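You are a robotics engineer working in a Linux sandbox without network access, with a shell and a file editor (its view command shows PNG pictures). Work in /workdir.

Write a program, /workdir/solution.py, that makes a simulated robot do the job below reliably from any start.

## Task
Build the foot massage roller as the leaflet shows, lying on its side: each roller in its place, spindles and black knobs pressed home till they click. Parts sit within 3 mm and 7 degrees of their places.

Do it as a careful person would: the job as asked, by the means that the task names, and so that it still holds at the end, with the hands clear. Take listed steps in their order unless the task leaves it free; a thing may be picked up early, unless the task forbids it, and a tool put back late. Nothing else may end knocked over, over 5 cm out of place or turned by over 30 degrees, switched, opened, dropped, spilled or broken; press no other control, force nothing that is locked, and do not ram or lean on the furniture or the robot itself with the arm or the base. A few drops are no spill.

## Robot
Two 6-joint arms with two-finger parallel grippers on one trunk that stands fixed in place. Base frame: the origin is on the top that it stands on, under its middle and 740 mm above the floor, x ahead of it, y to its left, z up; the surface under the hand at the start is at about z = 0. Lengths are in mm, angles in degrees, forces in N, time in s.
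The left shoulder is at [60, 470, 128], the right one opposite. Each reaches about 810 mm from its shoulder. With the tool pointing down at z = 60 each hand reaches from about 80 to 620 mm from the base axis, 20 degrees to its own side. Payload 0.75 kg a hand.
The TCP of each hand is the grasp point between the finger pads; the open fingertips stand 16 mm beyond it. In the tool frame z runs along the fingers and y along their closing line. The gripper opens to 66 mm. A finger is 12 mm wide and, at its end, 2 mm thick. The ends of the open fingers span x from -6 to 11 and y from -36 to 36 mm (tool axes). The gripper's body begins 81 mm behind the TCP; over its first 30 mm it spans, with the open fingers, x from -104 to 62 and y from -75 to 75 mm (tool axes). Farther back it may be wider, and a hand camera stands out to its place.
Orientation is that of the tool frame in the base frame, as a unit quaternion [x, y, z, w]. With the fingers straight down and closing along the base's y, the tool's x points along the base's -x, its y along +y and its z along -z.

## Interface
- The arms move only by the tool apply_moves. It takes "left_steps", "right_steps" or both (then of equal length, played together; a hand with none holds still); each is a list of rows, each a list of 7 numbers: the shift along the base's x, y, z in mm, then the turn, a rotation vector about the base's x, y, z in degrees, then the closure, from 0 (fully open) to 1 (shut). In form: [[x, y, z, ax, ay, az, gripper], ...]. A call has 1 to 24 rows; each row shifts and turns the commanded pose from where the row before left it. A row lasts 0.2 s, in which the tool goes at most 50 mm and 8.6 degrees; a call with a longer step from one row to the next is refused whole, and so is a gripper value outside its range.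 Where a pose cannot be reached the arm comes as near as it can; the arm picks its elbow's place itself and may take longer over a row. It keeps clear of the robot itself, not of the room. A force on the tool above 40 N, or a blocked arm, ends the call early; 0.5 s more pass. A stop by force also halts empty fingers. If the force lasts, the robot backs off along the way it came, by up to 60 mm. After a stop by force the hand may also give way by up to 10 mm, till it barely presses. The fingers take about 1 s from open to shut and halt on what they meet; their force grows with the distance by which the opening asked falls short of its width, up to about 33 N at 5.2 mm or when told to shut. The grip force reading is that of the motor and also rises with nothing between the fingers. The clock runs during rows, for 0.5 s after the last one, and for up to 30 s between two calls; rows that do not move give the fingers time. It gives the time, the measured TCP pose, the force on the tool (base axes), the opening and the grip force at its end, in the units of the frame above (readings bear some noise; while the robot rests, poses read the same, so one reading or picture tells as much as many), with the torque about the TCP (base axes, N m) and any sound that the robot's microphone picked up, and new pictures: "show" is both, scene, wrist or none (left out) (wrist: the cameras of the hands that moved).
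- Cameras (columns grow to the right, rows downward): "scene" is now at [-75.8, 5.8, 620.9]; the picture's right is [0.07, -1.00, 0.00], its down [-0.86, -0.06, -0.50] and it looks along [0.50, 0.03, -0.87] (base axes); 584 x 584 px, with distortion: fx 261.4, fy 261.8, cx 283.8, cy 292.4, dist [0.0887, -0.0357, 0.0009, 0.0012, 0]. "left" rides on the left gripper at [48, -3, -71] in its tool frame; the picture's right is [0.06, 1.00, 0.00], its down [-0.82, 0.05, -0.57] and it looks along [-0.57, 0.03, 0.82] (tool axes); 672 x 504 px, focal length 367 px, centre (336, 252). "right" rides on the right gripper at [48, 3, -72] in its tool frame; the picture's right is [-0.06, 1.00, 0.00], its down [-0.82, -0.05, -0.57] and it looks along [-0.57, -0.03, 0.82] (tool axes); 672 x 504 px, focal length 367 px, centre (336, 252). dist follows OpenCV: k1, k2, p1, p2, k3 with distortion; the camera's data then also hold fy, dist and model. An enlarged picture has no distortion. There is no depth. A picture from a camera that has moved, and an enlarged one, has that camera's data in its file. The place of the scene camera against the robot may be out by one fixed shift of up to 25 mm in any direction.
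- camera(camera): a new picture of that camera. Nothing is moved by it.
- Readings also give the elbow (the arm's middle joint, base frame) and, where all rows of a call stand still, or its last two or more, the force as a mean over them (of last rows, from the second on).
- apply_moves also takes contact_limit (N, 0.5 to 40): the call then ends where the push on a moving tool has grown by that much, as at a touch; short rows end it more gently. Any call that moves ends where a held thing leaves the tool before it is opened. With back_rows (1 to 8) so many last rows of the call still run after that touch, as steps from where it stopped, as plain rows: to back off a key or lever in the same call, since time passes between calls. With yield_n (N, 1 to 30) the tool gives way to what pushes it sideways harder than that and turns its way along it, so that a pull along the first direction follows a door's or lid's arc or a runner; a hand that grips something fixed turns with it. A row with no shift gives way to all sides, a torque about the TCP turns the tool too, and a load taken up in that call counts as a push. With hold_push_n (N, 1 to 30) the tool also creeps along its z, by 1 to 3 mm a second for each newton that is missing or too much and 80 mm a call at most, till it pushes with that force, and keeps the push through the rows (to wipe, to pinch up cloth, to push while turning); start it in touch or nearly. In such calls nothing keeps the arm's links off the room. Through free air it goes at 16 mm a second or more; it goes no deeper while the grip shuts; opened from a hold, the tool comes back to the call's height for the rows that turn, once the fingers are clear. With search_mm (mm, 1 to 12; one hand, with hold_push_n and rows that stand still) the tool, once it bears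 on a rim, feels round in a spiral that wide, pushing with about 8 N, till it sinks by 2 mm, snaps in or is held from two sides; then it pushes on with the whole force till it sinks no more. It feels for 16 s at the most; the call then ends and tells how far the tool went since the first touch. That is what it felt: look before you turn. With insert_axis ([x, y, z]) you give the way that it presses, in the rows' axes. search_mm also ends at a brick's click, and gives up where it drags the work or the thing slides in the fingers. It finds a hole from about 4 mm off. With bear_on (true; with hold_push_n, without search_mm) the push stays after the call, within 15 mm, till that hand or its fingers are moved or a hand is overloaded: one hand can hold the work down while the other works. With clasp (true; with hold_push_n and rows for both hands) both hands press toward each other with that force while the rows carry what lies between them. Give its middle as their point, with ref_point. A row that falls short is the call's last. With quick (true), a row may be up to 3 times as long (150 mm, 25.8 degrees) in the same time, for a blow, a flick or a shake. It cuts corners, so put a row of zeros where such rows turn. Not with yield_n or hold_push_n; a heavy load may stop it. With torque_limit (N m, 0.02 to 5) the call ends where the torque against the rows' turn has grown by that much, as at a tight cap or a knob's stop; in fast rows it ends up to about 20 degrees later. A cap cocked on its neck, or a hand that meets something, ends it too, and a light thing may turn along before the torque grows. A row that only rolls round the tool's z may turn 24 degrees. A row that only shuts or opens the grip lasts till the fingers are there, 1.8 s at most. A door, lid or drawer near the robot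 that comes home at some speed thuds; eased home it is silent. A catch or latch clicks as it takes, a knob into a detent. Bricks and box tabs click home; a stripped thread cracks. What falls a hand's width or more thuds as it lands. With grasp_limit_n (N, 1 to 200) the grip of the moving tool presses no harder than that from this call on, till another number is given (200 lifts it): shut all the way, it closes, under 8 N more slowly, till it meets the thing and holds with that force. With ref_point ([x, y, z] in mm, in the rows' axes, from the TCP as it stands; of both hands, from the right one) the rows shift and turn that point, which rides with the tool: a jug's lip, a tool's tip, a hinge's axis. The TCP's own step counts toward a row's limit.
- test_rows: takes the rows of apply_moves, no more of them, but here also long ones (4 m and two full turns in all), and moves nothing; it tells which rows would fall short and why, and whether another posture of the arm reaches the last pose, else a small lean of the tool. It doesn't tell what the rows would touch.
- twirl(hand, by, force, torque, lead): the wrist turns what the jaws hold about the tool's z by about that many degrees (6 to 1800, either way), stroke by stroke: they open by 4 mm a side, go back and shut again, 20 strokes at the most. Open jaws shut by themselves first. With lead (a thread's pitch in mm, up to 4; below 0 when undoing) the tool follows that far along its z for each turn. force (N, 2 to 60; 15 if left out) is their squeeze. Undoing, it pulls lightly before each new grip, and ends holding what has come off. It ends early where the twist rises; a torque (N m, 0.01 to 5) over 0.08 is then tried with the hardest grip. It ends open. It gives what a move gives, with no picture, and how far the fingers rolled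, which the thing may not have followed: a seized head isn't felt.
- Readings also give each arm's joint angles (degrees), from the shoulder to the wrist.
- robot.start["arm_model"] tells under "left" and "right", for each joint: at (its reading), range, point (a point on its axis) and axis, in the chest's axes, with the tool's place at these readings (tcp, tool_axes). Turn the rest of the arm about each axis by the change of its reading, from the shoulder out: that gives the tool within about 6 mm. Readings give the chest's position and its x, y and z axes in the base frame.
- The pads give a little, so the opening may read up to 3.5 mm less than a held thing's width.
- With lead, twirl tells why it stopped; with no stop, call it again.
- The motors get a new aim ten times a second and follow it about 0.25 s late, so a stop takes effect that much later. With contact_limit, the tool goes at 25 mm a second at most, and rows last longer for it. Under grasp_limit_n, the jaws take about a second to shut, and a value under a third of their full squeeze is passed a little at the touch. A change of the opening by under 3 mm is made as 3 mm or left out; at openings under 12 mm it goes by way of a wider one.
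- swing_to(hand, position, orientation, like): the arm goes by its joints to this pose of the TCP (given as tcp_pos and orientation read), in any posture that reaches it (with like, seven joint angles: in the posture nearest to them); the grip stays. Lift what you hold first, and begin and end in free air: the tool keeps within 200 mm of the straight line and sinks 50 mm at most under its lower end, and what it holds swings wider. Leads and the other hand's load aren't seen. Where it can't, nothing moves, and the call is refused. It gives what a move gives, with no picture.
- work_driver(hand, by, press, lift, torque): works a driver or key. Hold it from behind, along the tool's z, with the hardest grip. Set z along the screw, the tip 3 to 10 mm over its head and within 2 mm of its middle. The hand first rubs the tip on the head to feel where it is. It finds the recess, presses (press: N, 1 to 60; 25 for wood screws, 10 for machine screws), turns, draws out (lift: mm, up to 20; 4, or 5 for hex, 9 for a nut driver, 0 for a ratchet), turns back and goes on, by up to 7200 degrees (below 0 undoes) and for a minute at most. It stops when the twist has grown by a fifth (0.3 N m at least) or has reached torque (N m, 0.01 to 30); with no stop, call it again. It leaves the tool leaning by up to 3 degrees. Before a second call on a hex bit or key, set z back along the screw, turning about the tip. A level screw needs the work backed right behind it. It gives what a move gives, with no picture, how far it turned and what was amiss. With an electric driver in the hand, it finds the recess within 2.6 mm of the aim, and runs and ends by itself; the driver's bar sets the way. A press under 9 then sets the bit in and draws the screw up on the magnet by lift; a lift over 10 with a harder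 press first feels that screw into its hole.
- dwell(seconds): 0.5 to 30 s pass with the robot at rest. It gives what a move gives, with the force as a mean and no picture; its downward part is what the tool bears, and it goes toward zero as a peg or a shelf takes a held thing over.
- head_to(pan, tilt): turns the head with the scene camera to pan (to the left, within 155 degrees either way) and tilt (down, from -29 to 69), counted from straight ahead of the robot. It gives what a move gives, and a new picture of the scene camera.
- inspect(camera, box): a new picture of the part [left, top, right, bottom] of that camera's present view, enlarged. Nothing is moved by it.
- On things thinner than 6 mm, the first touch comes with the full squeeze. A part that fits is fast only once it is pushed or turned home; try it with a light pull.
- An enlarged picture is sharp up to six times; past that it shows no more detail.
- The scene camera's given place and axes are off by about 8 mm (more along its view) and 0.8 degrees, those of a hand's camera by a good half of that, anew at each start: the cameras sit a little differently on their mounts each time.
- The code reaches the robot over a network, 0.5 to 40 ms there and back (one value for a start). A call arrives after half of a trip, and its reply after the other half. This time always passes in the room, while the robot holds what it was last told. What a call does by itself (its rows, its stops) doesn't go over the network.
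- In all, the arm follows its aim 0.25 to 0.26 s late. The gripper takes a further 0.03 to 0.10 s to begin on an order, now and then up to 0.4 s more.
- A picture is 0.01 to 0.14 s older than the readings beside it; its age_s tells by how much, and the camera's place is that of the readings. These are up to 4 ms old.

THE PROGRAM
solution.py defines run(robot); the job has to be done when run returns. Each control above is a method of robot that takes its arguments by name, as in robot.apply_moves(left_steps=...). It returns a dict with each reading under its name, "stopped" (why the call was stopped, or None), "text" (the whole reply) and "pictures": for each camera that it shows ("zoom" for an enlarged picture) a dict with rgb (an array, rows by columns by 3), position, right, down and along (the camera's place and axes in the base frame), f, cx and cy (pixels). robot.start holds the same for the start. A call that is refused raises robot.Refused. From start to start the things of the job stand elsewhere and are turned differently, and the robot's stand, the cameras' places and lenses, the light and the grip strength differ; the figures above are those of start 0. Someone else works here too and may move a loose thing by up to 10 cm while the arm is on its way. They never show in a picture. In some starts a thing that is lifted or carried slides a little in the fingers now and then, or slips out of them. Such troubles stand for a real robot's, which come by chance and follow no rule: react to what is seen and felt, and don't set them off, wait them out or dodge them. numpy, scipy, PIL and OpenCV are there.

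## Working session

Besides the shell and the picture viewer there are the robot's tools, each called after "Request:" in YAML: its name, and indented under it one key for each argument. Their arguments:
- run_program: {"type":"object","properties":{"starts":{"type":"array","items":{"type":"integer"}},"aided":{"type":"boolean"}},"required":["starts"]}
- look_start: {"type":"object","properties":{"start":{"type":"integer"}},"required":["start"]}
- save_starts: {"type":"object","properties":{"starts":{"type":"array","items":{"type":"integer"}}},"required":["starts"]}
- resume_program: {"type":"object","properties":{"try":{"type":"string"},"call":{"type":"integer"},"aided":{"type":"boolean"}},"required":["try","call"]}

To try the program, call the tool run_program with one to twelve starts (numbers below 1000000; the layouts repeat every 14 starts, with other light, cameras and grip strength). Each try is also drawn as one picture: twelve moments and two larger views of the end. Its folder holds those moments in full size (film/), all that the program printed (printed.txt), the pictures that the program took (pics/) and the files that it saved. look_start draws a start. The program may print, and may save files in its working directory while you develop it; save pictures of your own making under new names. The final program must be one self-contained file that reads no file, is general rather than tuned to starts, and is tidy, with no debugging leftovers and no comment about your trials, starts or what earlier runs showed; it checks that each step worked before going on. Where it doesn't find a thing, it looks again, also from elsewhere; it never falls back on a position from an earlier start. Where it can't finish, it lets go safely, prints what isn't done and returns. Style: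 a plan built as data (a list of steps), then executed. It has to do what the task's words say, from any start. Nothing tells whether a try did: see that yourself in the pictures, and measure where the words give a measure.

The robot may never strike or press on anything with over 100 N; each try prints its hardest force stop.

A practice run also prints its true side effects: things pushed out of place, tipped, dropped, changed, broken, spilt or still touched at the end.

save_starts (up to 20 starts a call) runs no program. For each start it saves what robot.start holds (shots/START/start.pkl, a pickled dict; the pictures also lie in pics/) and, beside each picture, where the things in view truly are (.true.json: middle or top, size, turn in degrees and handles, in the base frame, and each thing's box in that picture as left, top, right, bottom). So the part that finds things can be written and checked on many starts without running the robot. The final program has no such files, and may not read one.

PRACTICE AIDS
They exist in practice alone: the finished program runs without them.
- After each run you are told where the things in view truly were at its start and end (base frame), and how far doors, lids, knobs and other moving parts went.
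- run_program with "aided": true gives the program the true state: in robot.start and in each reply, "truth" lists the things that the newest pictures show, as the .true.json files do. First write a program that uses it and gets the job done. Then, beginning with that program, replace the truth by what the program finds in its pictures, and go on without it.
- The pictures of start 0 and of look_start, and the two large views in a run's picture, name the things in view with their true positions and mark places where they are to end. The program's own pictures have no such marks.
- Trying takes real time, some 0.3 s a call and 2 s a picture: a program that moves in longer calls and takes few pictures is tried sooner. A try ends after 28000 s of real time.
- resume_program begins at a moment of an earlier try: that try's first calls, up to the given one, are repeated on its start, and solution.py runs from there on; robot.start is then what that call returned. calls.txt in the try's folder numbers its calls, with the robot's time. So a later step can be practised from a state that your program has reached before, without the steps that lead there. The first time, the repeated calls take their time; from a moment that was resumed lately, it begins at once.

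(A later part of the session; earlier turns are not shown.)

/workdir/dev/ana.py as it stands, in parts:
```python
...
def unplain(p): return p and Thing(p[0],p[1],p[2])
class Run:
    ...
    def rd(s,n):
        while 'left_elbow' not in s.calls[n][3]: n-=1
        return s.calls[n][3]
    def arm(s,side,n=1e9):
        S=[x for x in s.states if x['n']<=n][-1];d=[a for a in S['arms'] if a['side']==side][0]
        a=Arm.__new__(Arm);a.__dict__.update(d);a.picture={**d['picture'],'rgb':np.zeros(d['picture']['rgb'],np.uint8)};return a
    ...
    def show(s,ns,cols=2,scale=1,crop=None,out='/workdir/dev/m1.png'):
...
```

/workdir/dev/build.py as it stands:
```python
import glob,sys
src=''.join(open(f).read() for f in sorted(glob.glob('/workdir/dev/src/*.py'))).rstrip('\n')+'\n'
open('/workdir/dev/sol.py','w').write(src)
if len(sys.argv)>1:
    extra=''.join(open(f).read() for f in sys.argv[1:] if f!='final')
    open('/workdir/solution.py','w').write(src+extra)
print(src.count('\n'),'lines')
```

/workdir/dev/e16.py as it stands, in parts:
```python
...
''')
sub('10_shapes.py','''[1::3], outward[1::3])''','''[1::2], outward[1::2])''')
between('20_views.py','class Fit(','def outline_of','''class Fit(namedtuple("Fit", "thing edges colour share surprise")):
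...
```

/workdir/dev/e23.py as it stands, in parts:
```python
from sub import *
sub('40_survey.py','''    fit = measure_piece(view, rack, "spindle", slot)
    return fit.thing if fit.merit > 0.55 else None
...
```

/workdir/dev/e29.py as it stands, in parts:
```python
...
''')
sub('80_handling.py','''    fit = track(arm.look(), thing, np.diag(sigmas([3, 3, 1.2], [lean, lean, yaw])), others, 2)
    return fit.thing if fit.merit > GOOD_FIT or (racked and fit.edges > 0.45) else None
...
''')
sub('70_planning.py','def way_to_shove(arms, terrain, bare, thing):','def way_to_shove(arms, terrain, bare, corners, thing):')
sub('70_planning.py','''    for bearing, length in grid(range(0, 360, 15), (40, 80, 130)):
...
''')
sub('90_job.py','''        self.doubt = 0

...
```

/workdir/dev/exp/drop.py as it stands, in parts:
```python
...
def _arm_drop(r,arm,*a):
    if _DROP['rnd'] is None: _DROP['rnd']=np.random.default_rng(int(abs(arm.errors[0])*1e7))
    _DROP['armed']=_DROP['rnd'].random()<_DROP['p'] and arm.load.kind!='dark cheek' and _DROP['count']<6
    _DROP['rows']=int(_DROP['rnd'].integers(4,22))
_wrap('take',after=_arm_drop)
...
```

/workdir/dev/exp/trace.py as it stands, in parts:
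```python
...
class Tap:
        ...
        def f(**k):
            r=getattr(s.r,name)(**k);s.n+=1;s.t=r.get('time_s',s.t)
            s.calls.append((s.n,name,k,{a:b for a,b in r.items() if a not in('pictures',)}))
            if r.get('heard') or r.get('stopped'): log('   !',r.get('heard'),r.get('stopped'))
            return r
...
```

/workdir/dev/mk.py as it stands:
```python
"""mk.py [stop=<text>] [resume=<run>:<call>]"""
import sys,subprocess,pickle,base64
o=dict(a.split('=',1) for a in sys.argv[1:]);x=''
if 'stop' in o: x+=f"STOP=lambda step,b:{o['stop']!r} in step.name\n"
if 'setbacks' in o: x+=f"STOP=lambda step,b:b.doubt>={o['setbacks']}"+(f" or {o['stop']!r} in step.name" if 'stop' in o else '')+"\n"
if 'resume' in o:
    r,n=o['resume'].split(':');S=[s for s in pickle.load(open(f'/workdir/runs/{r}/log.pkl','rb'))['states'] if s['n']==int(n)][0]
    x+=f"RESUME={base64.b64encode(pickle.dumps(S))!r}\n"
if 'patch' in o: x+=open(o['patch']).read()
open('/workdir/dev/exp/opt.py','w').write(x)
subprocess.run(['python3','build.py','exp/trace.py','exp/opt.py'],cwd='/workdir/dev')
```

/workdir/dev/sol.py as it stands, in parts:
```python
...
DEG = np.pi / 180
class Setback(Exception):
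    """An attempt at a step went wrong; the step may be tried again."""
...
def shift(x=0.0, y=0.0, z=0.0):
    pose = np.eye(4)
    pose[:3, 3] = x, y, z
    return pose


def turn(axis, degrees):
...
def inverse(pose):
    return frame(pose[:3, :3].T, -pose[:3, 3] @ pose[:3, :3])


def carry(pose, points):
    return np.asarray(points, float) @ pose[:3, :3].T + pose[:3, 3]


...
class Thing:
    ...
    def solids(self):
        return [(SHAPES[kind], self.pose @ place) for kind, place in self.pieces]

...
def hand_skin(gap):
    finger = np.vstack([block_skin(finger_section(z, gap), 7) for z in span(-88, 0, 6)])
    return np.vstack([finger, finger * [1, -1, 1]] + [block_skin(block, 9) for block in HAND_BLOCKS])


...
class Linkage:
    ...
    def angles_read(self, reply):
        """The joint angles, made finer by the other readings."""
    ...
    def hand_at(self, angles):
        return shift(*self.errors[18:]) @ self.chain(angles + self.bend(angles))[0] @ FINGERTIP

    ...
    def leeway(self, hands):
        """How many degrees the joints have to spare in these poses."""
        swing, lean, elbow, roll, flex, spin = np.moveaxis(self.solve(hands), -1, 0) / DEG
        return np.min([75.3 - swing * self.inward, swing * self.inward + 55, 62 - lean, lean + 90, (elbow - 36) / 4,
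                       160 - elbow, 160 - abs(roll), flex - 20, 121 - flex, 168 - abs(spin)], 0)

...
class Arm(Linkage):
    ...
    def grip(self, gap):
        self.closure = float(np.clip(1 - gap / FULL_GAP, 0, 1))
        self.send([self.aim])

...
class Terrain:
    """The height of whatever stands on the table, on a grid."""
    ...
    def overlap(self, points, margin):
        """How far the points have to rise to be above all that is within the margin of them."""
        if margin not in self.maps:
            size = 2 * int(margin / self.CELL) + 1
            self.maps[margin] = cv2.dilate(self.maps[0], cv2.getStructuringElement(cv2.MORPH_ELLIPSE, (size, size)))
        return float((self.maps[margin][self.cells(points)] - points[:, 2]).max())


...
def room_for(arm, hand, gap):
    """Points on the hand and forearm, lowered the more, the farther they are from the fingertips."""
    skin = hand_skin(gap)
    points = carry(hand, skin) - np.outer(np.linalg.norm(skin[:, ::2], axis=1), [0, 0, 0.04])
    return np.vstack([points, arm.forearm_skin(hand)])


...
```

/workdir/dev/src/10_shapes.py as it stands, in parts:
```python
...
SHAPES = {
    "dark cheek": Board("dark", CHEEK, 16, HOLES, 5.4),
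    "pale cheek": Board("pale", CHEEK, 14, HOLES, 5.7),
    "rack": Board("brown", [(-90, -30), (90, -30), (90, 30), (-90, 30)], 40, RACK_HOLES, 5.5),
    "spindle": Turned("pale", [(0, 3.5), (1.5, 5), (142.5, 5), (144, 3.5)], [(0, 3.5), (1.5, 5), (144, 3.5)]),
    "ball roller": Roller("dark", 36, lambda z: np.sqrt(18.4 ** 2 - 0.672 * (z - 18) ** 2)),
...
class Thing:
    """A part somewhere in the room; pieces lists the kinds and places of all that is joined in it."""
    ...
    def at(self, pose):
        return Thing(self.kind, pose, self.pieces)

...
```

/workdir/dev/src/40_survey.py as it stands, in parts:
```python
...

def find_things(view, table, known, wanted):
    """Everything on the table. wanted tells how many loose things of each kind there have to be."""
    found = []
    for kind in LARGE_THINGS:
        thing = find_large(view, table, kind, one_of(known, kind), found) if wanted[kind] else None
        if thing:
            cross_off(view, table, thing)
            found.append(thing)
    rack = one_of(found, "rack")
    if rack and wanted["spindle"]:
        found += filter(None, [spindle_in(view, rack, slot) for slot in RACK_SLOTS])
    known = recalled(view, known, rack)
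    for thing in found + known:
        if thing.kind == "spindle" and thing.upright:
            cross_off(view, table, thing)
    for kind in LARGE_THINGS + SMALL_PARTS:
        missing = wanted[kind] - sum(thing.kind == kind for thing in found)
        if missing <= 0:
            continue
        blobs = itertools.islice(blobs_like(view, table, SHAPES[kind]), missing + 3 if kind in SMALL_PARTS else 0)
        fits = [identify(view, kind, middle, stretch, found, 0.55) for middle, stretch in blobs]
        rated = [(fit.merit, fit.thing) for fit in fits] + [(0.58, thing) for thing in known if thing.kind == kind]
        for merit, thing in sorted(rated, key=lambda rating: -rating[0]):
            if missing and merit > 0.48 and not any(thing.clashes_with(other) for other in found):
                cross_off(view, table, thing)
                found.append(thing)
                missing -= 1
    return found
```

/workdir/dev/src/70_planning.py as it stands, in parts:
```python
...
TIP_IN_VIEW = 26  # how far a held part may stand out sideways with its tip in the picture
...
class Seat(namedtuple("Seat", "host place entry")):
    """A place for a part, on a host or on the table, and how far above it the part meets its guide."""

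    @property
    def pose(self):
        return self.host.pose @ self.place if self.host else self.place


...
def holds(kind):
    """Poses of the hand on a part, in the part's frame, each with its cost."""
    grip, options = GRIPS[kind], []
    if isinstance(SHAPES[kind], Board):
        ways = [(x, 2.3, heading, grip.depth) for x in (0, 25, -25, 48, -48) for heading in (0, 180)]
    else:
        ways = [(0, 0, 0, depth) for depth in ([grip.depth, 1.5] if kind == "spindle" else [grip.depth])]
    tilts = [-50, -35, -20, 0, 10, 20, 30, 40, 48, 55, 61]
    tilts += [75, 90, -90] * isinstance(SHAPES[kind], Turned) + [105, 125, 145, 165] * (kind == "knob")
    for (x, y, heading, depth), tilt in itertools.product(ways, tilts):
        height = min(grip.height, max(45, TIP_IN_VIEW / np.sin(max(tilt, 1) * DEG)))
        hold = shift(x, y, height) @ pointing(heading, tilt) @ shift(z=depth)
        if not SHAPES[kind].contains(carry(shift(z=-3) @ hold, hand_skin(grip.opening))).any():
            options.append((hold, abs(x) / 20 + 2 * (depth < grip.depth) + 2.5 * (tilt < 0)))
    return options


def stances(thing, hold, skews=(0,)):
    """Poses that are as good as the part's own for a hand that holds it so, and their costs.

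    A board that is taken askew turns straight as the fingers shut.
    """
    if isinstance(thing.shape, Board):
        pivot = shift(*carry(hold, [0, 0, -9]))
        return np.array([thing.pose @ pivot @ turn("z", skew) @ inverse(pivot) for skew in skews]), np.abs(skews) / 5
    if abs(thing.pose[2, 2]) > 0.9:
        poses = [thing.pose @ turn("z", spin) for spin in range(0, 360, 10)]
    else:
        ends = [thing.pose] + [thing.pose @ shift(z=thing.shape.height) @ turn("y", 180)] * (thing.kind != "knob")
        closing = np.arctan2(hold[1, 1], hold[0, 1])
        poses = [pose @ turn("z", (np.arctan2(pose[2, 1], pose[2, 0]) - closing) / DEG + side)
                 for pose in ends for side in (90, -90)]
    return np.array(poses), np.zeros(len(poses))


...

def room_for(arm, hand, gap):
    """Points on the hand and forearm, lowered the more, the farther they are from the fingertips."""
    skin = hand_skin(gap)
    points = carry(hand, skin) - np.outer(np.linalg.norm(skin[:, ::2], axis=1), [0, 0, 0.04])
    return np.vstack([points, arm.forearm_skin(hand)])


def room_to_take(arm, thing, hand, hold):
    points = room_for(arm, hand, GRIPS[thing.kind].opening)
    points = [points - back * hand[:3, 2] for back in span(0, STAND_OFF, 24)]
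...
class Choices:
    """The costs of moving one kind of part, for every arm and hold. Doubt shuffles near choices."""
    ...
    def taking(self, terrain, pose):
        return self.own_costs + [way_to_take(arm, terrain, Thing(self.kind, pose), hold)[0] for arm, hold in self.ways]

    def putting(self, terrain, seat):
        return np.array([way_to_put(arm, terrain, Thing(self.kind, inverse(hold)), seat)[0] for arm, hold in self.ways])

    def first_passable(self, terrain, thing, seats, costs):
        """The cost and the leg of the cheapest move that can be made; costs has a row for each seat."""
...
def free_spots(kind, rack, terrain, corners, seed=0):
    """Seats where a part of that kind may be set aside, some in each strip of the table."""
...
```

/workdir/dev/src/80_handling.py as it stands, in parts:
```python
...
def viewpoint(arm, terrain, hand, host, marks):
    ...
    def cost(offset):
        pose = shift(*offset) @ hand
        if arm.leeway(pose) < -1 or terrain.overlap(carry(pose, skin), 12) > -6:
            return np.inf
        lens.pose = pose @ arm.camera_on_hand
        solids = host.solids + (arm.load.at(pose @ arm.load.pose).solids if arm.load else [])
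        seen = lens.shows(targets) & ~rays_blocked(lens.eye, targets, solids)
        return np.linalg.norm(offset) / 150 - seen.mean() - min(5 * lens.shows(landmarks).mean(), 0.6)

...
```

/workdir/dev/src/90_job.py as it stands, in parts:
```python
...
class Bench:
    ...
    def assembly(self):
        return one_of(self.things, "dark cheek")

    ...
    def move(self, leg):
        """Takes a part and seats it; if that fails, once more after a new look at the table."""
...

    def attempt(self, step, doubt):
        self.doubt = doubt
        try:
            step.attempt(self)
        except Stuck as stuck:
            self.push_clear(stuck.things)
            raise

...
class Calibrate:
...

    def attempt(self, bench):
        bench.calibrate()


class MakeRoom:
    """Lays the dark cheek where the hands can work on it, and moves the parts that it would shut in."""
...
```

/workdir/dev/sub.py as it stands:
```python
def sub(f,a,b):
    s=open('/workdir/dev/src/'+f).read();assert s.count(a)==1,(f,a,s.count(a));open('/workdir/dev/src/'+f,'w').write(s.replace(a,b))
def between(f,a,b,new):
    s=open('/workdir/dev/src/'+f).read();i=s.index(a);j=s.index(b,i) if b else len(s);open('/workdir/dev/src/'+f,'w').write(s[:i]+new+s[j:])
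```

```bash
cd /workdir/dev; cat > e30.py <<'E'
from sub import *
sub('10_shapes.py','''    @property
    def middle(self):
        return carry(self.pose, self.shape.middle)
''','''    def turned_over(self):
        return self.at(self.pose @ shift(z=self.shape.height) @ turn("y", 180))

    @property
    def middle(self):
        return carry(self.pose, self.shape.middle)
''')
sub('70_planning.py','''        ends = [thing.pose] + [thing.pose @ shift(z=thing.shape.height) @ turn("y", 180)] * (thing.kind != "knob")
''','''        ends = [thing.pose] + [thing.turned_over().pose] * isinstance(thing.shape, Roller)
''')
sub('70_planning.py','''        height = min(grip.height, max(45, TIP_IN_VIEW / np.sin(max(tilt, 1) * DEG)))
''','''        height = grip.height if tilt > 100 else min(grip.height, max(45, TIP_IN_VIEW / np.sin(max(tilt, 1) * DEG)))
''')
sub('70_planning.py','''    tilts += [75, 90, -90] * isinstance(SHAPES[kind], Turned) + [105, 125, 145, 165] * (kind == "knob")
''','''    tilts += [75, 90, -90] * isinstance(SHAPES[kind], Turned) + [105, 125] * (kind in ("knob", "spindle"))
    tilts += [145, 165] * (kind == "knob")
''')
sub('40_survey.py','''def find_things(view''','''def as_before(thing, known):
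    """The thing; a spindle, whose ends look alike, is taken to lie the same way round as it did."""
    lying = [other for other in known + [thing] if other.kind == "spindle" and not other.upright]
    before = min(lying, key=lambda other: np.linalg.norm(other.middle - thing.middle) + 999 * (other is thing), default=thing)
    return thing.turned_over() if thing in lying and before.pose[:3, 2] @ thing.pose[:3, 2] < 0 else thing


def find_things(view''')
sub('40_survey.py','''                found.append(thing)
                missing -= 1''','''                found.append(as_before(thing, known))
                missing -= 1''')
sub('90_job.py','''    def attempt(self, step, doubt):''','''    def turn_round(self):
        """Takes the newest piece out again and lays it down, to be taken by its other end."""
        *self.pieces, (kind, place) = self.pieces
        piece, terrain = Thing(kind, self.assembly.pose @ place), self.terrain(self.things)
        spots, choices = free_spots(kind, None, terrain, self.corners), Choices(self.arms, kind)
        costs = choices.taking(terrain, piece.pose) + [choices.putting(terrain, spot) for spot in spots]
        _, leg = choices.first_passable(terrain, piece, spots, costs)
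        if leg:
            self.move(leg)
            self.things[-1] = self.things[-1].turned_over()

    def attempt(self, step, doubt):''')
sub('90_job.py','''    def attempt(self, bench):
        if not any(arm.clicks for arm in bench.arms):''','''    def attempt(self, bench):
        if self.mount.kind == "spindle" and bench.doubt % 4 == 2:
            bench.turn_round()
            raise Setback("the spindle may be upside down")
        if not any(arm.clicks for arm in bench.arms):''')
E
python3 e30.py; python3 - <<'E'
from sub import *
between('40_survey.py','def as_before','def find_things','''def as_before(thing, known):
    """A spindle's ends look alike, so one that lies on the table is taken to lie the same way round as it did."""
    if thing.kind != "spindle":
        return thing
    before = min((other for other in known if other.kind == "spindle" and not other.upright),
                 key=lambda other: np.linalg.norm(other.middle - thing.middle), default=thing)
    return thing.turned_over() if before.pose[:3, 2] @ thing.pose[:3, 2] < 0 else thing


''')
E
grep -n -A12 "^def as_before" src/40_survey.py; python3 mk.py setbacks=7 stop="spindle 2" resume=047_start107:457; grep "STEP" ../runs/047_start107/trace.txt | sed -n 9,16p
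```

```text
183:def as_before(thing, known):
184-    """A spindle's ends look alike, so one that lies on the table is taken to lie the same way round as it did."""
185-    if thing.kind != "spindle":
186-        return thing
187-    before = min((other for other in known if other.kind == "spindle" and not other.upright),
188-                 key=lambda other: np.linalg.norm(other.middle - thing.middle), default=thing)
189-    return thing.turned_over() if before.pose[:3, 2] @ thing.pose[:3, 2] < 0 else thing
190-
191-
192-def find_things(view, table, known, wanted):
193-    """Everything on the table. wanted tells how many loose things of each kind there have to be."""
194-    found = []
195-    for kind in LARGE_THINGS:
2227 lines
 260   478 STEP spindle 3 (cpu 94 mem 243)
 283   522 STEP spindle 3 (cpu 103 mem 244)
 305   558 STEP spindle 3 (cpu 111 mem 244)
 331   601 STEP spindle 3 (cpu 119 mem 245)
 368   655 STEP pressing home spindle 3 (cpu 122 mem 245)
 392   682 STEP spindle 3 (cpu 124 mem 245)
 436   736 STEP pressing home spindle 3 (cpu 127 mem 245)
 457   761 STEP pressing home spindle 3 (cpu 129 mem 245)
```

Request:
resume_program:
  try: "047_start107"
  call: 457

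```text
start 107: the program ran to its end; ended at 1342 s after 452 calls; force stops 0; side effects: none; picture: runs/049_start107/film.png
truly, at the start (base frame, mm): dark cheek middle [228.0, 16.0, 8.0], turned -85.0 degrees; pale cheek middle [102.0, -19.0, 7.0], turned -93.0 degrees; ball roller middle [225.0, 256.0, 18.0], turned -118.0 degrees; ribbed roller middle [131.0, 204.0, 18.0], turned -86.0 degrees; ball roller middle [35.0, 324.0, 18.0], turned -81.0 degrees; ribbed roller middle [250.0, -160.0, 18.0], turned -98.0 degrees; studded roller middle [23.0, 197.0, 18.0], turned -105.0 degrees; ribbed roller middle [99.0, 125.0, 18.0], turned -125.0 degrees; spool roller middle [72.0, -163.0, 27.0], turned -76.0 degrees; spool roller middle [52.0, -271.0, 27.0], turned -124.0 degrees; studded roller middle [134.0, -194.0, 18.0], turned -114.0 degrees; ball roller middle [249.0, -231.0, 18.0], turned -86.0 degrees; studded roller middle [148.0, -336.0, 18.0], turned -114.0 degrees; wooden spindle middle [329.0, 299.0, 78.0], turned -94.0 degrees; end knob middle [333.0, -34.0, 10.0], turned -80.0 degrees; wooden spindle middle [326.0, 255.0, 78.0], turned -94.0 degrees
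truly, at the end (base frame, mm): dark cheek middle [254.0, 28.0, 8.0], turned -52.0 degrees; pale cheek middle [244.0, 384.0, 7.0], turned -129.0 degrees; ball roller middle [225.0, 256.0, 18.0], turned -118.0 degrees; ribbed roller middle [131.0, 204.0, 18.0], turned -86.0 degrees; ball roller middle [35.0, 324.0, 18.0], turned -81.0 degrees; ribbed roller middle [250.0, -160.0, 18.0], turned -98.0 degrees; studded roller middle [23.0, 197.0, 18.0], turned -105.0 degrees; ribbed roller middle [99.0, 125.0, 18.0], turned -125.0 degrees; spool roller middle [72.0, -163.0, 27.0], turned -76.0 degrees; spool roller middle [52.0, -271.0, 27.0], turned -124.0 degrees; studded roller middle [134.0, -194.0, 18.0], turned -114.0 degrees; ball roller middle [249.0, -231.0, 18.0], turned -86.0 degrees; studded roller middle [148.0, -336.0, 18.0], turned -114.0 degrees; wooden spindle middle [303.0, -29.0, 76.0], turned -48.0 degrees; end knob middle [340.0, -31.0, 10.0], turned -81.0 degrees; wooden spindle middle [324.0, 257.0, 78.0], turned -93.0 degrees
pressing home spindle 3: no click was heard
pressing home spindle 3: no click was heard
pressing home spindle 3: the spindle may be upside down
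spindle 3: the dark cheek is not where it was
halted
```

```bash
cd /workdir/runs; grep -v "wiggle\|settled\|dip \|measure_\|spot\|swing" 049_start107/trace.txt | cut -c1-150
```

```text
 460     0   REVIEW changed 1
 461     0   survey 21 missing {} lying ['spindle'] cheek [230.7  17.7  -0.1] pieces 1
 461     0 STEP spindle 3 (cpu 3 mem 227)
 461     0   move spindle [328.1  37.6   5. ] LYING right tilt90 J[63.4 47.6 55.3 -2.9 75.7 -2.1] -> None [ 260.9 -359.3    5. ]
 471   784    took gap 8.6
 478   795    lowered miss[ 0.5 -1.2 -0.1  0.3 -0.  -0.2] F1.6 J[ 29.9  -1.  135.1  -4.1  41.6  13.9]
 487   804   survey 21 missing {} lying ['spindle'] cheek [230.7  17.7  -0.1] pieces 1
 487   804 STEP spindle 3 (cpu 11 mem 231)
 487   804   move spindle [ 330.1 -334.5    5. ] LYING right tilt55 J[ 26.1  24.5 106.7   1.3  82.2   9.3] -> dark cheek [237.8  -6.8   5.3]
 496   818    took gap 8.6
 516   844    enter True miss[-0.8 -1.   4.7 -0.3  0.5  0.1] F2.2
 519   847    lowered miss[-0.5 -0.6 -1.9 -0.2  0.5  0.5] F3.1 J[  52.2   47.7   62.6   45.2   94.2 -117.2]
 522   850    bottomed miss[ 0.1 -0.4  1.6 -0.5 -0.6 -0.7] F5.1
 532   864   survey 20 missing {} lying [] cheek [231.3  18.6  -0.1] pieces 2
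 532   864 STEP pressing home spindle 3 (cpu 14 mem 231)
 544   880    bear_down right [239.7  -0.7 151.4] J[ 69.2  18.8  77.5   0.6  67.1 -10.3] F3.8
 552   888   SETBACK no click was heard
 558   894   survey 20 missing {} lying [] cheek [231.4  18.5  -0.2] pieces 2
 558   894 STEP pressing home spindle 3 (cpu 15 mem 231)
 569   908    bear_down right [238.4  -3.2 150.8] J[69.1 18.  78.8  0.9 66.2 -9.2] F-0.3
 577   916   SETBACK no click was heard
 583   923   survey 20 missing {} lying [] cheek [231.3  18.6  -0.2] pieces 2
 583   923 STEP pressing home spindle 3 (cpu 17 mem 231)
 583   923   move spindle [238.6  -5.9  77.3] left tilt61 J[-48.6  35.7  90.1 -64.8  71.6 122. ] -> None [344.3  98.    5. ]
 596   946    took gap 8.3
 604   960    lowered miss[-0.8 -1.1 -2.4  0.3  0.3 -0.1] F9.2 J[-66.2  51.1  54.   22.6  95.8  44.1]
 607   963   SETBACK the spindle may be upside down
 614   973   survey 21 missing {} lying ['spindle'] cheek [230.7  19.2  -0.2] pieces 1
 614   973 STEP spindle 3 (cpu 22 mem 235)
 614   973   move spindle [320.9  32.8   5. ] LYING right tilt90 J[63.8 45.7 58.8 -2.9 74.  -2.1] -> None [ 260.9 -359.3    5. ]
 623   995    took gap 8.6
 633  1009    lowered miss[-0.1  0.4  0.4  0.4  0.2 -0.4] F2.7 J[ 31.5  -7.3 143.6  -9.3  28.9  20.3]
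 641  1017   survey 21 missing {} lying ['spindle'] cheek [230.6  19.2  -0.1] pieces 1
 641  1017 STEP spindle 3 (cpu 32 mem 236)
 641  1017   move spindle [ 330.9 -334.7    5. ] LYING right tilt61 J[ 26.7  20.4 110.7   0.2  76.3   8.7] -> dark cheek [237.8  -5.2   5.3]
 651  1038    took gap 8.6
 705  1095    enter False miss[ 0.1  1.7 -1.4  1.4 -0.3 -0.6] F7.0
 706  1096   SETBACK the right arm finds no way there
 712  1108   survey 20 missing {} lying [] cheek [243.9  19.6  -0.5] pieces 1
 743  1146    enter False miss[-1.1  0.6 -2.1  0.2  0.1 -0.8] F-6.5
 749  1154   SETBACK the dark cheek is not where it was
 755  1165   survey 20 missing {} lying [] cheek [257.3  27.   -0.4] pieces 1
 795  1209    enter False miss[-0.3  0.7  0.2  0.4 -0.3 -0.5] F-3.5
 841  1252    enter True miss[-1.2  1.2  4.8  0.4  0.1  2.9] F1.2
 846  1257    lowered miss[-0.4  0.9 -0.5  0.1 -0.3  0.1] F0.6 J[ 56.6  53.4  57.5  70.6  46.1 -92. ]
 849  1260    bottomed miss[ 1.3  0.1 -0.7 -0.3 -0.4 -0.2] F4.4
 858  1273   survey 21 missing {} lying [] cheek [257.2  27.   -0.4] pieces 1
 858  1273 STEP spindle 3 (cpu 49 mem 264)
 858  1273   move spindle [321.5 166.2  78. ] left tilt10 J[-46.7   7.2 102.   -4.8  64.4  50.3] -> dark cheek [276.4  10.1   5.1]
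 867  1290    took gap 8.6
 877  1302    enter True miss[ 0.6 -1.9  5.4 -1.2 -0.9 -2.1] F1.5
 879  1304    lowered miss[-0.7  0.9 -1.1 -1.  -0.6 -0.2] F4.2 J[-65.4  26.5  74.2   3.3  71.1  -2.2]
 881  1306    bottomed miss[-1.3  1.3 -0.3  0.3  0.1  0.4] F0.9
 889  1316   survey 20 missing {} lying [] cheek [257.5  27.3  -0.4] pieces 2
 889  1316 STEP pressing home spindle 3 (cpu 54 mem 264)
 900  1331    bear_down left [279.5   4.9 151.1] J[-65.8  20.5  75.1   4.3  69.2  -5.2] F5.4
 903  1334    ! snap None
 909  1342   survey 20 missing {} lying [] cheek [256.8  28.2  -0.4] pieces 2
 909  1342 STEP spindle 2 (cpu 56 mem 264)
```

```bash
cd /workdir/runs; awk '$1>640 && $1<750' 049_start107/trace.txt | cut -c1-130 | head -64; cd ../dev; python3 -c "
from ana import *
R=Run('049_start107');ns=sorted({f['n'] for f in R.fits if 652<f['n']<800 and f['who']=='measure_load'});print(ns);R.show(ns[:4])"
```

```text
 641  1017     measure_piece spindle e0.33 c0.13 s1.00 d[-31.4 -19.5  -0.3][ 17.2 -26.5   0. ]
 641  1017   survey 21 missing {} lying ['spindle'] cheek [230.6  19.2  -0.1] pieces 1
 641  1017 STEP spindle 3 (cpu 32 mem 236)
 641  1017   move spindle [ 330.9 -334.7    5. ] LYING right tilt61 J[ 26.7  20.4 110.7   0.2  76.3   8.7] -> dark cheek [237.8  -
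 645  1030     spot spindle e0.93 c0.98 s1.00 d[-1.7 -1.3 -0.5][-0.   0.   0.2]
 647  1034      settled[-0.2 -0.5 -1.2  0.3 -0.  -0.2] F3.6
 648  1034     spot spindle e0.94 c1.00 s1.00 d[-0.1  0.1  0.3][ 0. -0. -0.]
 649  1036      settled[ 1.3  0.3 -0.3  0.2 -0.3  0.2] F3.6
 650  1037      settled[-0.3 -0.3 -0.4  0.3 -0.3  0.2] F4.4
 651  1038    took gap 8.6
 656  1049     measure_load spindle e0.96 c0.85 s0.65 d[ 0.3 -1.9 -0.2][ 0.3  0.3 -0. ]
 656  1049       swing [-0.  -0.2 -0.1][ 0.3 -0.   0. ] tip [190.  -18.5  32.9]
 656  1049     measure_host dark cheek e0.87 c0.74 s0.63 d[0.3 0.8 0.5][0.1 0.1 0.2]
 661  1055      settled[ 0.1 -0.5 -0.   0.5 -0.3 -0.3] F3.3
 662  1056      dip 7.5 [239.   -3.   16.3] F6.6
 663  1057      dip 5.6 [239.1  -2.8  16.4] F9.4
 664  1058      dip -3.5 [239.2  -3.5  19.1] F-6.4
 667  1060      settled[-0.4 -0.3 -0.6  0.7  0.  -0.6] F-2.1
 668  1062      dip 8.1 [237.7  -3.3  16.4] F8.1
 669  1062      dip 5.7 [237.7  -3.3  16.4] F9.0
 670  1063      dip -3.5 [237.7  -4.   16.4] F-5.6
 671  1064      dip -3.5 [237.5  -4.6  16.7] F-4.3
 672  1065      dip -3.5 [237.6  -4.6  17.8] F-7.2
 686  1078      settled[-0.9 -0.1  1.6  0.6 -0.4 -0.1] F2.0
 687  1079      dip 5.9 [239.5  -2.3  16.5] F6.6
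 688  1080      dip 5.8 [239.4  -1.7  16.4] F9.0
 689  1081      dip -3.5 [239.5  -2.5  17.9] F-6.1
 703  1094      settled[-0.5  0.8  0.   1.4  0.1 -0.7] F-5.8
 704  1094      dip 7.5 [238.1  -6.1  17.7] F5.9
 705  1095      dip 7.0 [238.1  -6.1  17.6] F7.0
 705  1095    enter False miss[ 0.1  1.7 -1.4  1.4 -0.3 -0.6] F7.0
 706  1096   SETBACK the right arm finds no way there
 712  1108   survey 20 missing {} lying [] cheek [243.9  19.6  -0.5] pieces 1
 717  1121     measure_load spindle e0.90 c0.84 s0.67 d[ 0.  -0.3 -0.4][-1.4 -0.3 -0. ]
 717  1121       swing [-0.2  1.3 -0.4][-0.5 -0.1  0. ] tip [220.8 -40.6  31. ]
 717  1121     measure_host dark cheek e0.88 c0.74 s0.63 d[-0.6  1.   0.1][0.1 0.2 0.3]
 721  1126      settled[-0.3 -0.1  0.8 -0.6 -0.2 -0.2] F1.9
 722  1126      dip 6.7 [257.9   0.8  16.3] F7.6
 723  1127      dip 6.2 [258.    2.   16.7] F9.9
 727  1131      settled[ 0.2  0.4  0.6 -0.  -0.1 -0.8] F-2.9
 728  1132      dip 6.9 [257.5   0.1  16.2] F8.0
 729  1133      dip 6.2 [257.6   0.1  16.2] F9.1
 730  1134      dip -3.5 [258.   -0.1  16.3] F-5.1
 731  1135      dip -3.5 [258.3  -0.6  16.4] F-5.8
 732  1136      dip -3.5 [257.9  -0.7  17.9] F-6.5
 734  1137      settled[-0.1 -0.4 -0.3 -0.6 -0.1 -0.8] F4.5
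 735  1138      dip 7.8 [257.5   1.3  16.5] F8.2
 736  1139      dip 6.4 [257.6   1.3  16.5] F8.8
 737  1140      dip -3.5 [258.3   0.9  19.3] F-6.0
 739  1142      settled[ 0.   0.   0.5  0.2  0.  -0.9] F-1.3
 740  1143      dip 7.0 [259.1  -0.4  16.2] F8.2
 741  1144      dip 6.2 [259.   -0.2  16.3] F9.4
 742  1145      dip -3.5 [258.5  -1.5  16.3] F-5.6
 743  1146      dip -3.5 [258.4  -1.4  17.7] F-6.5
 743  1146    enter False miss[-1.1  0.6 -2.1  0.2  0.1 -0.8] F-6.5
 749  1154     measure_load spindle e0.90 c0.81 s0.72 d[ 0.1 -0.9 -0.6][-1.5 -0.2 -0. ]
 749  1154       swing [-0.1  0.8 -0.4][ 0. -0. -0.] tip [222.6 -40.7  29.8]
 749  1154     measure_host dark cheek e0.23 c0.30 s0.59 d[-0.1 -0.1 -0.4][-0.1 -0.   0.2]
 749  1154   SETBACK the dark cheek is not where it was
[656, 717, 749, 760]
```

View /workdir/dev/m1.png

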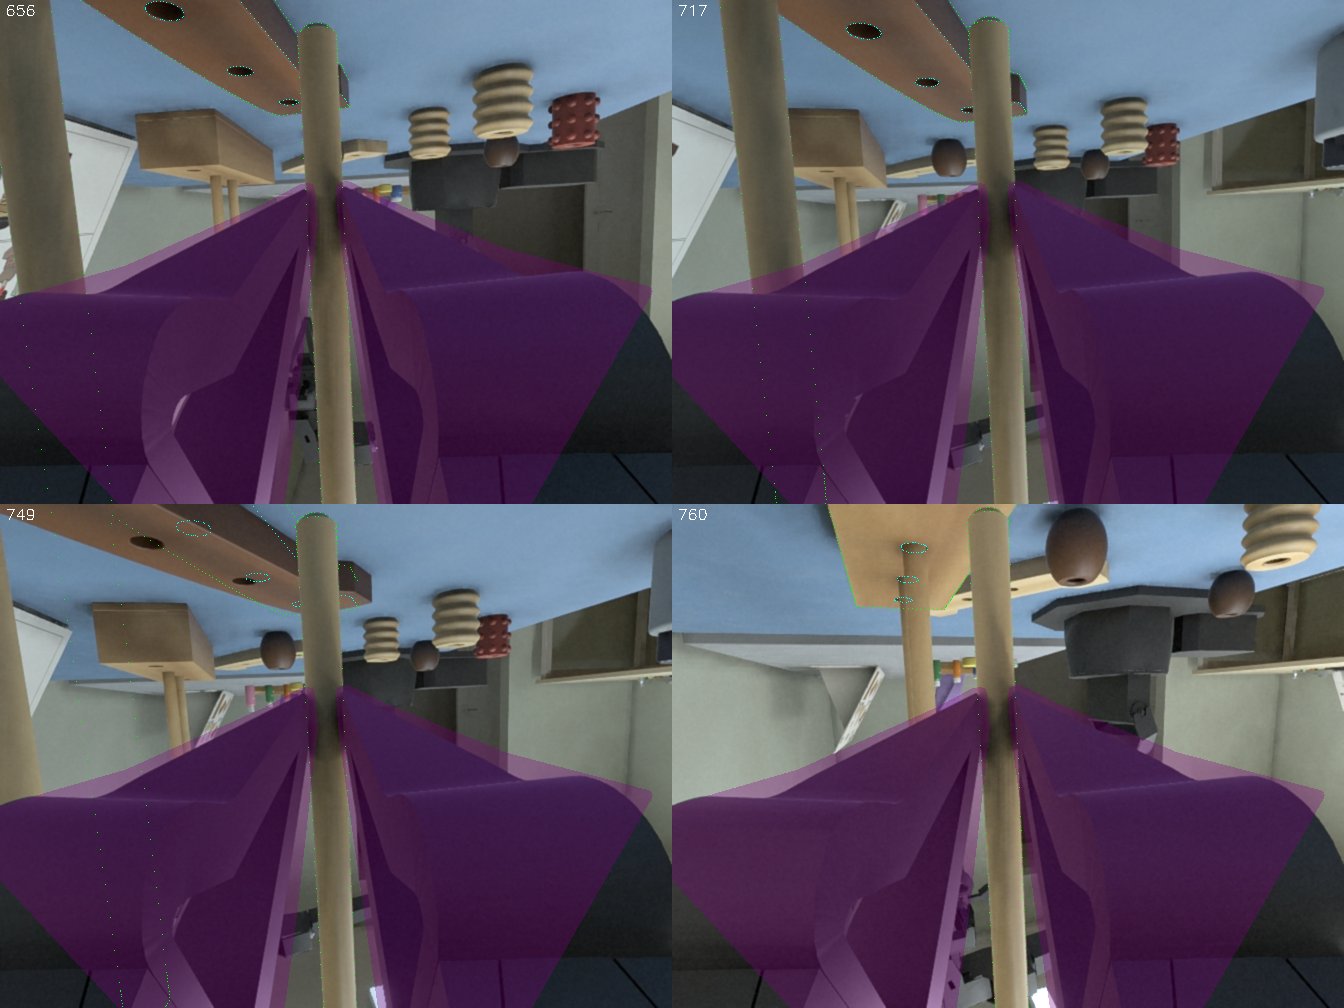

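```bash
cd /workdir/dev; python3 - <<'E'
from ana import *
R=Run('049_start107');A=R.arm('right',650)
for m,ns in ((656,(656,657,658,661)),(717,(717,718,721))):
    host=unplain([f for f in R.fits if f['n']==m and f['who']=='measure_host'][0]['fit'])
    for n in ns:
        H=A.hand_at(A.angles_read(R.rd(n)));pts=carry(inverse(H)@host.solids[1][1],[[0,0,z] for z in (40,70,100,125,144)])
        T=Terrain([host.skin]);print(n,pts.round().tolist(),[round(T.overlap(room_for(A,H,19),k),1) for k in (0,4,8,16)],R.rd(n)['right_ft_force'])
E
```

```text
656 [[46.0, -51.0, -14.0], [20.0, -51.0, -29.0], [-6.0, -51.0, -43.0], [-28.0, -51.0, -56.0], [-45.0, -51.0, -65.0]] [-64.3, -62.8, -61.4, 57.9] [1.3, -1.2, -5.4]
657 [[49.0, -3.0, -35.0], [23.0, -3.0, -50.0], [-3.0, -3.0, -64.0], [-25.0, -3.0, -77.0], [-41.0, -3.0, -86.0]] [-40.8, 69.1, 70.7, 73.5] [-6.1, -7.2, 1.9]
658 [[44.0, -3.0, -38.0], [18.0, -3.0, -53.0], [-8.0, -4.0, -68.0], [-30.0, -4.0, -81.0], [-46.0, -4.0, -90.0]] [-34.6, 75.2, 76.8, 79.7] [-3.4, -4.9, 3.2]
661 [[43.0, -4.0, -38.0], [17.0, -4.0, -53.0], [-9.0, -4.0, -68.0], [-30.0, -4.0, -81.0], [-47.0, -4.0, -90.0]] [-34.2, 75.8, 77.4, 80.3] [-3.0, -3.2, 3.3]
717 [[40.0, -48.0, -4.0], [14.0, -48.0, -19.0], [-12.0, -48.0, -33.0], [-34.0, -49.0, -46.0], [-50.0, -49.0, -55.0]] [-62.7, -61.2, -59.6, 53.4] [2.1, 1.9, 4.7]
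718 [[48.0, -4.0, -33.0], [21.0, -4.0, -47.0], [-6.0, -4.0, -61.0], [-28.0, -4.0, -72.0], [-45.0, -4.0, -81.0]] [-49.9, -41.6, 72.1, 73.4] [-7.0, -8.3, 1.8]
721 [[41.0, -3.0, -39.0], [14.0, -3.0, -53.0], [-13.0, -4.0, -66.0], [-35.0, -4.0, -77.0], [-52.0, -4.0, -86.0]] [-41.6, -32.7, 80.1, 82.1] [-5.0, -6.1, 1.9]
```

```bash
cd /workdir/dev; cat > e31.py <<'E'
from sub import *
sub('70_planning.py','''def room_for(arm, hand, gap):
    """Points on the hand and forearm, lowered the more, the farther they are from the fingertips."""
    skin = hand_skin(gap)
''','''def room_for(arm, hand, gap):
    """Points on the hand and forearm, lowered the more, the farther they are from the fingertips.

    Nothing may pass between fingers that are nearly shut.
    """
    skin = hand_skin(gap)
    if 0 < gap < 30:
        skin = np.vstack([skin, skin[(abs(skin[:, 1]) < gap / 2 + 7) & (skin[:, 2] > -88)] * [1, 0, 1]])
''')
sub('80_handling.py','''        if arm.leeway(pose) < -1 or terrain.overlap(carry(pose, skin), 12) > -6:
            return np.inf
''','''        points = carry(pose, skin)
        if arm.leeway(pose) < -1 or terrain.overlap(points, 12) > -6 or terrain.overlap(points - offset / 2, 2) > 0:
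            return np.inf
''')
E
python3 e31.py; python3 build.py; cat > exp/drop2.py <<'E'

E
sed -e "s/^    _DROP\['armed'\]=_DROP.*/    _DROP['armed']=arm.load.kind=='pale cheek' and _DROP['count']<2 and _DROP['rnd'].random()<0.8/" -e "s/integers(4,22)/integers(2,20)/" exp/drop.py > exp/drop2.py; sed -n 2,7p exp/drop2.py; python3 mk.py setbacks=9 patch=exp/drop2.py
```

```text
2233 lines
_DROP=dict(armed=False,rnd=None,p=0.25,count=0)
def _arm_drop(r,arm,*a):
    if _DROP['rnd'] is None: _DROP['rnd']=np.random.default_rng(int(abs(arm.errors[0])*1e7))
    _DROP['armed']=arm.load.kind=='pale cheek' and _DROP['count']<2 and _DROP['rnd'].random()<0.8
    _DROP['rows']=int(_DROP['rnd'].integers(2,20))
_wrap('take',after=_arm_drop)
2233 lines
```

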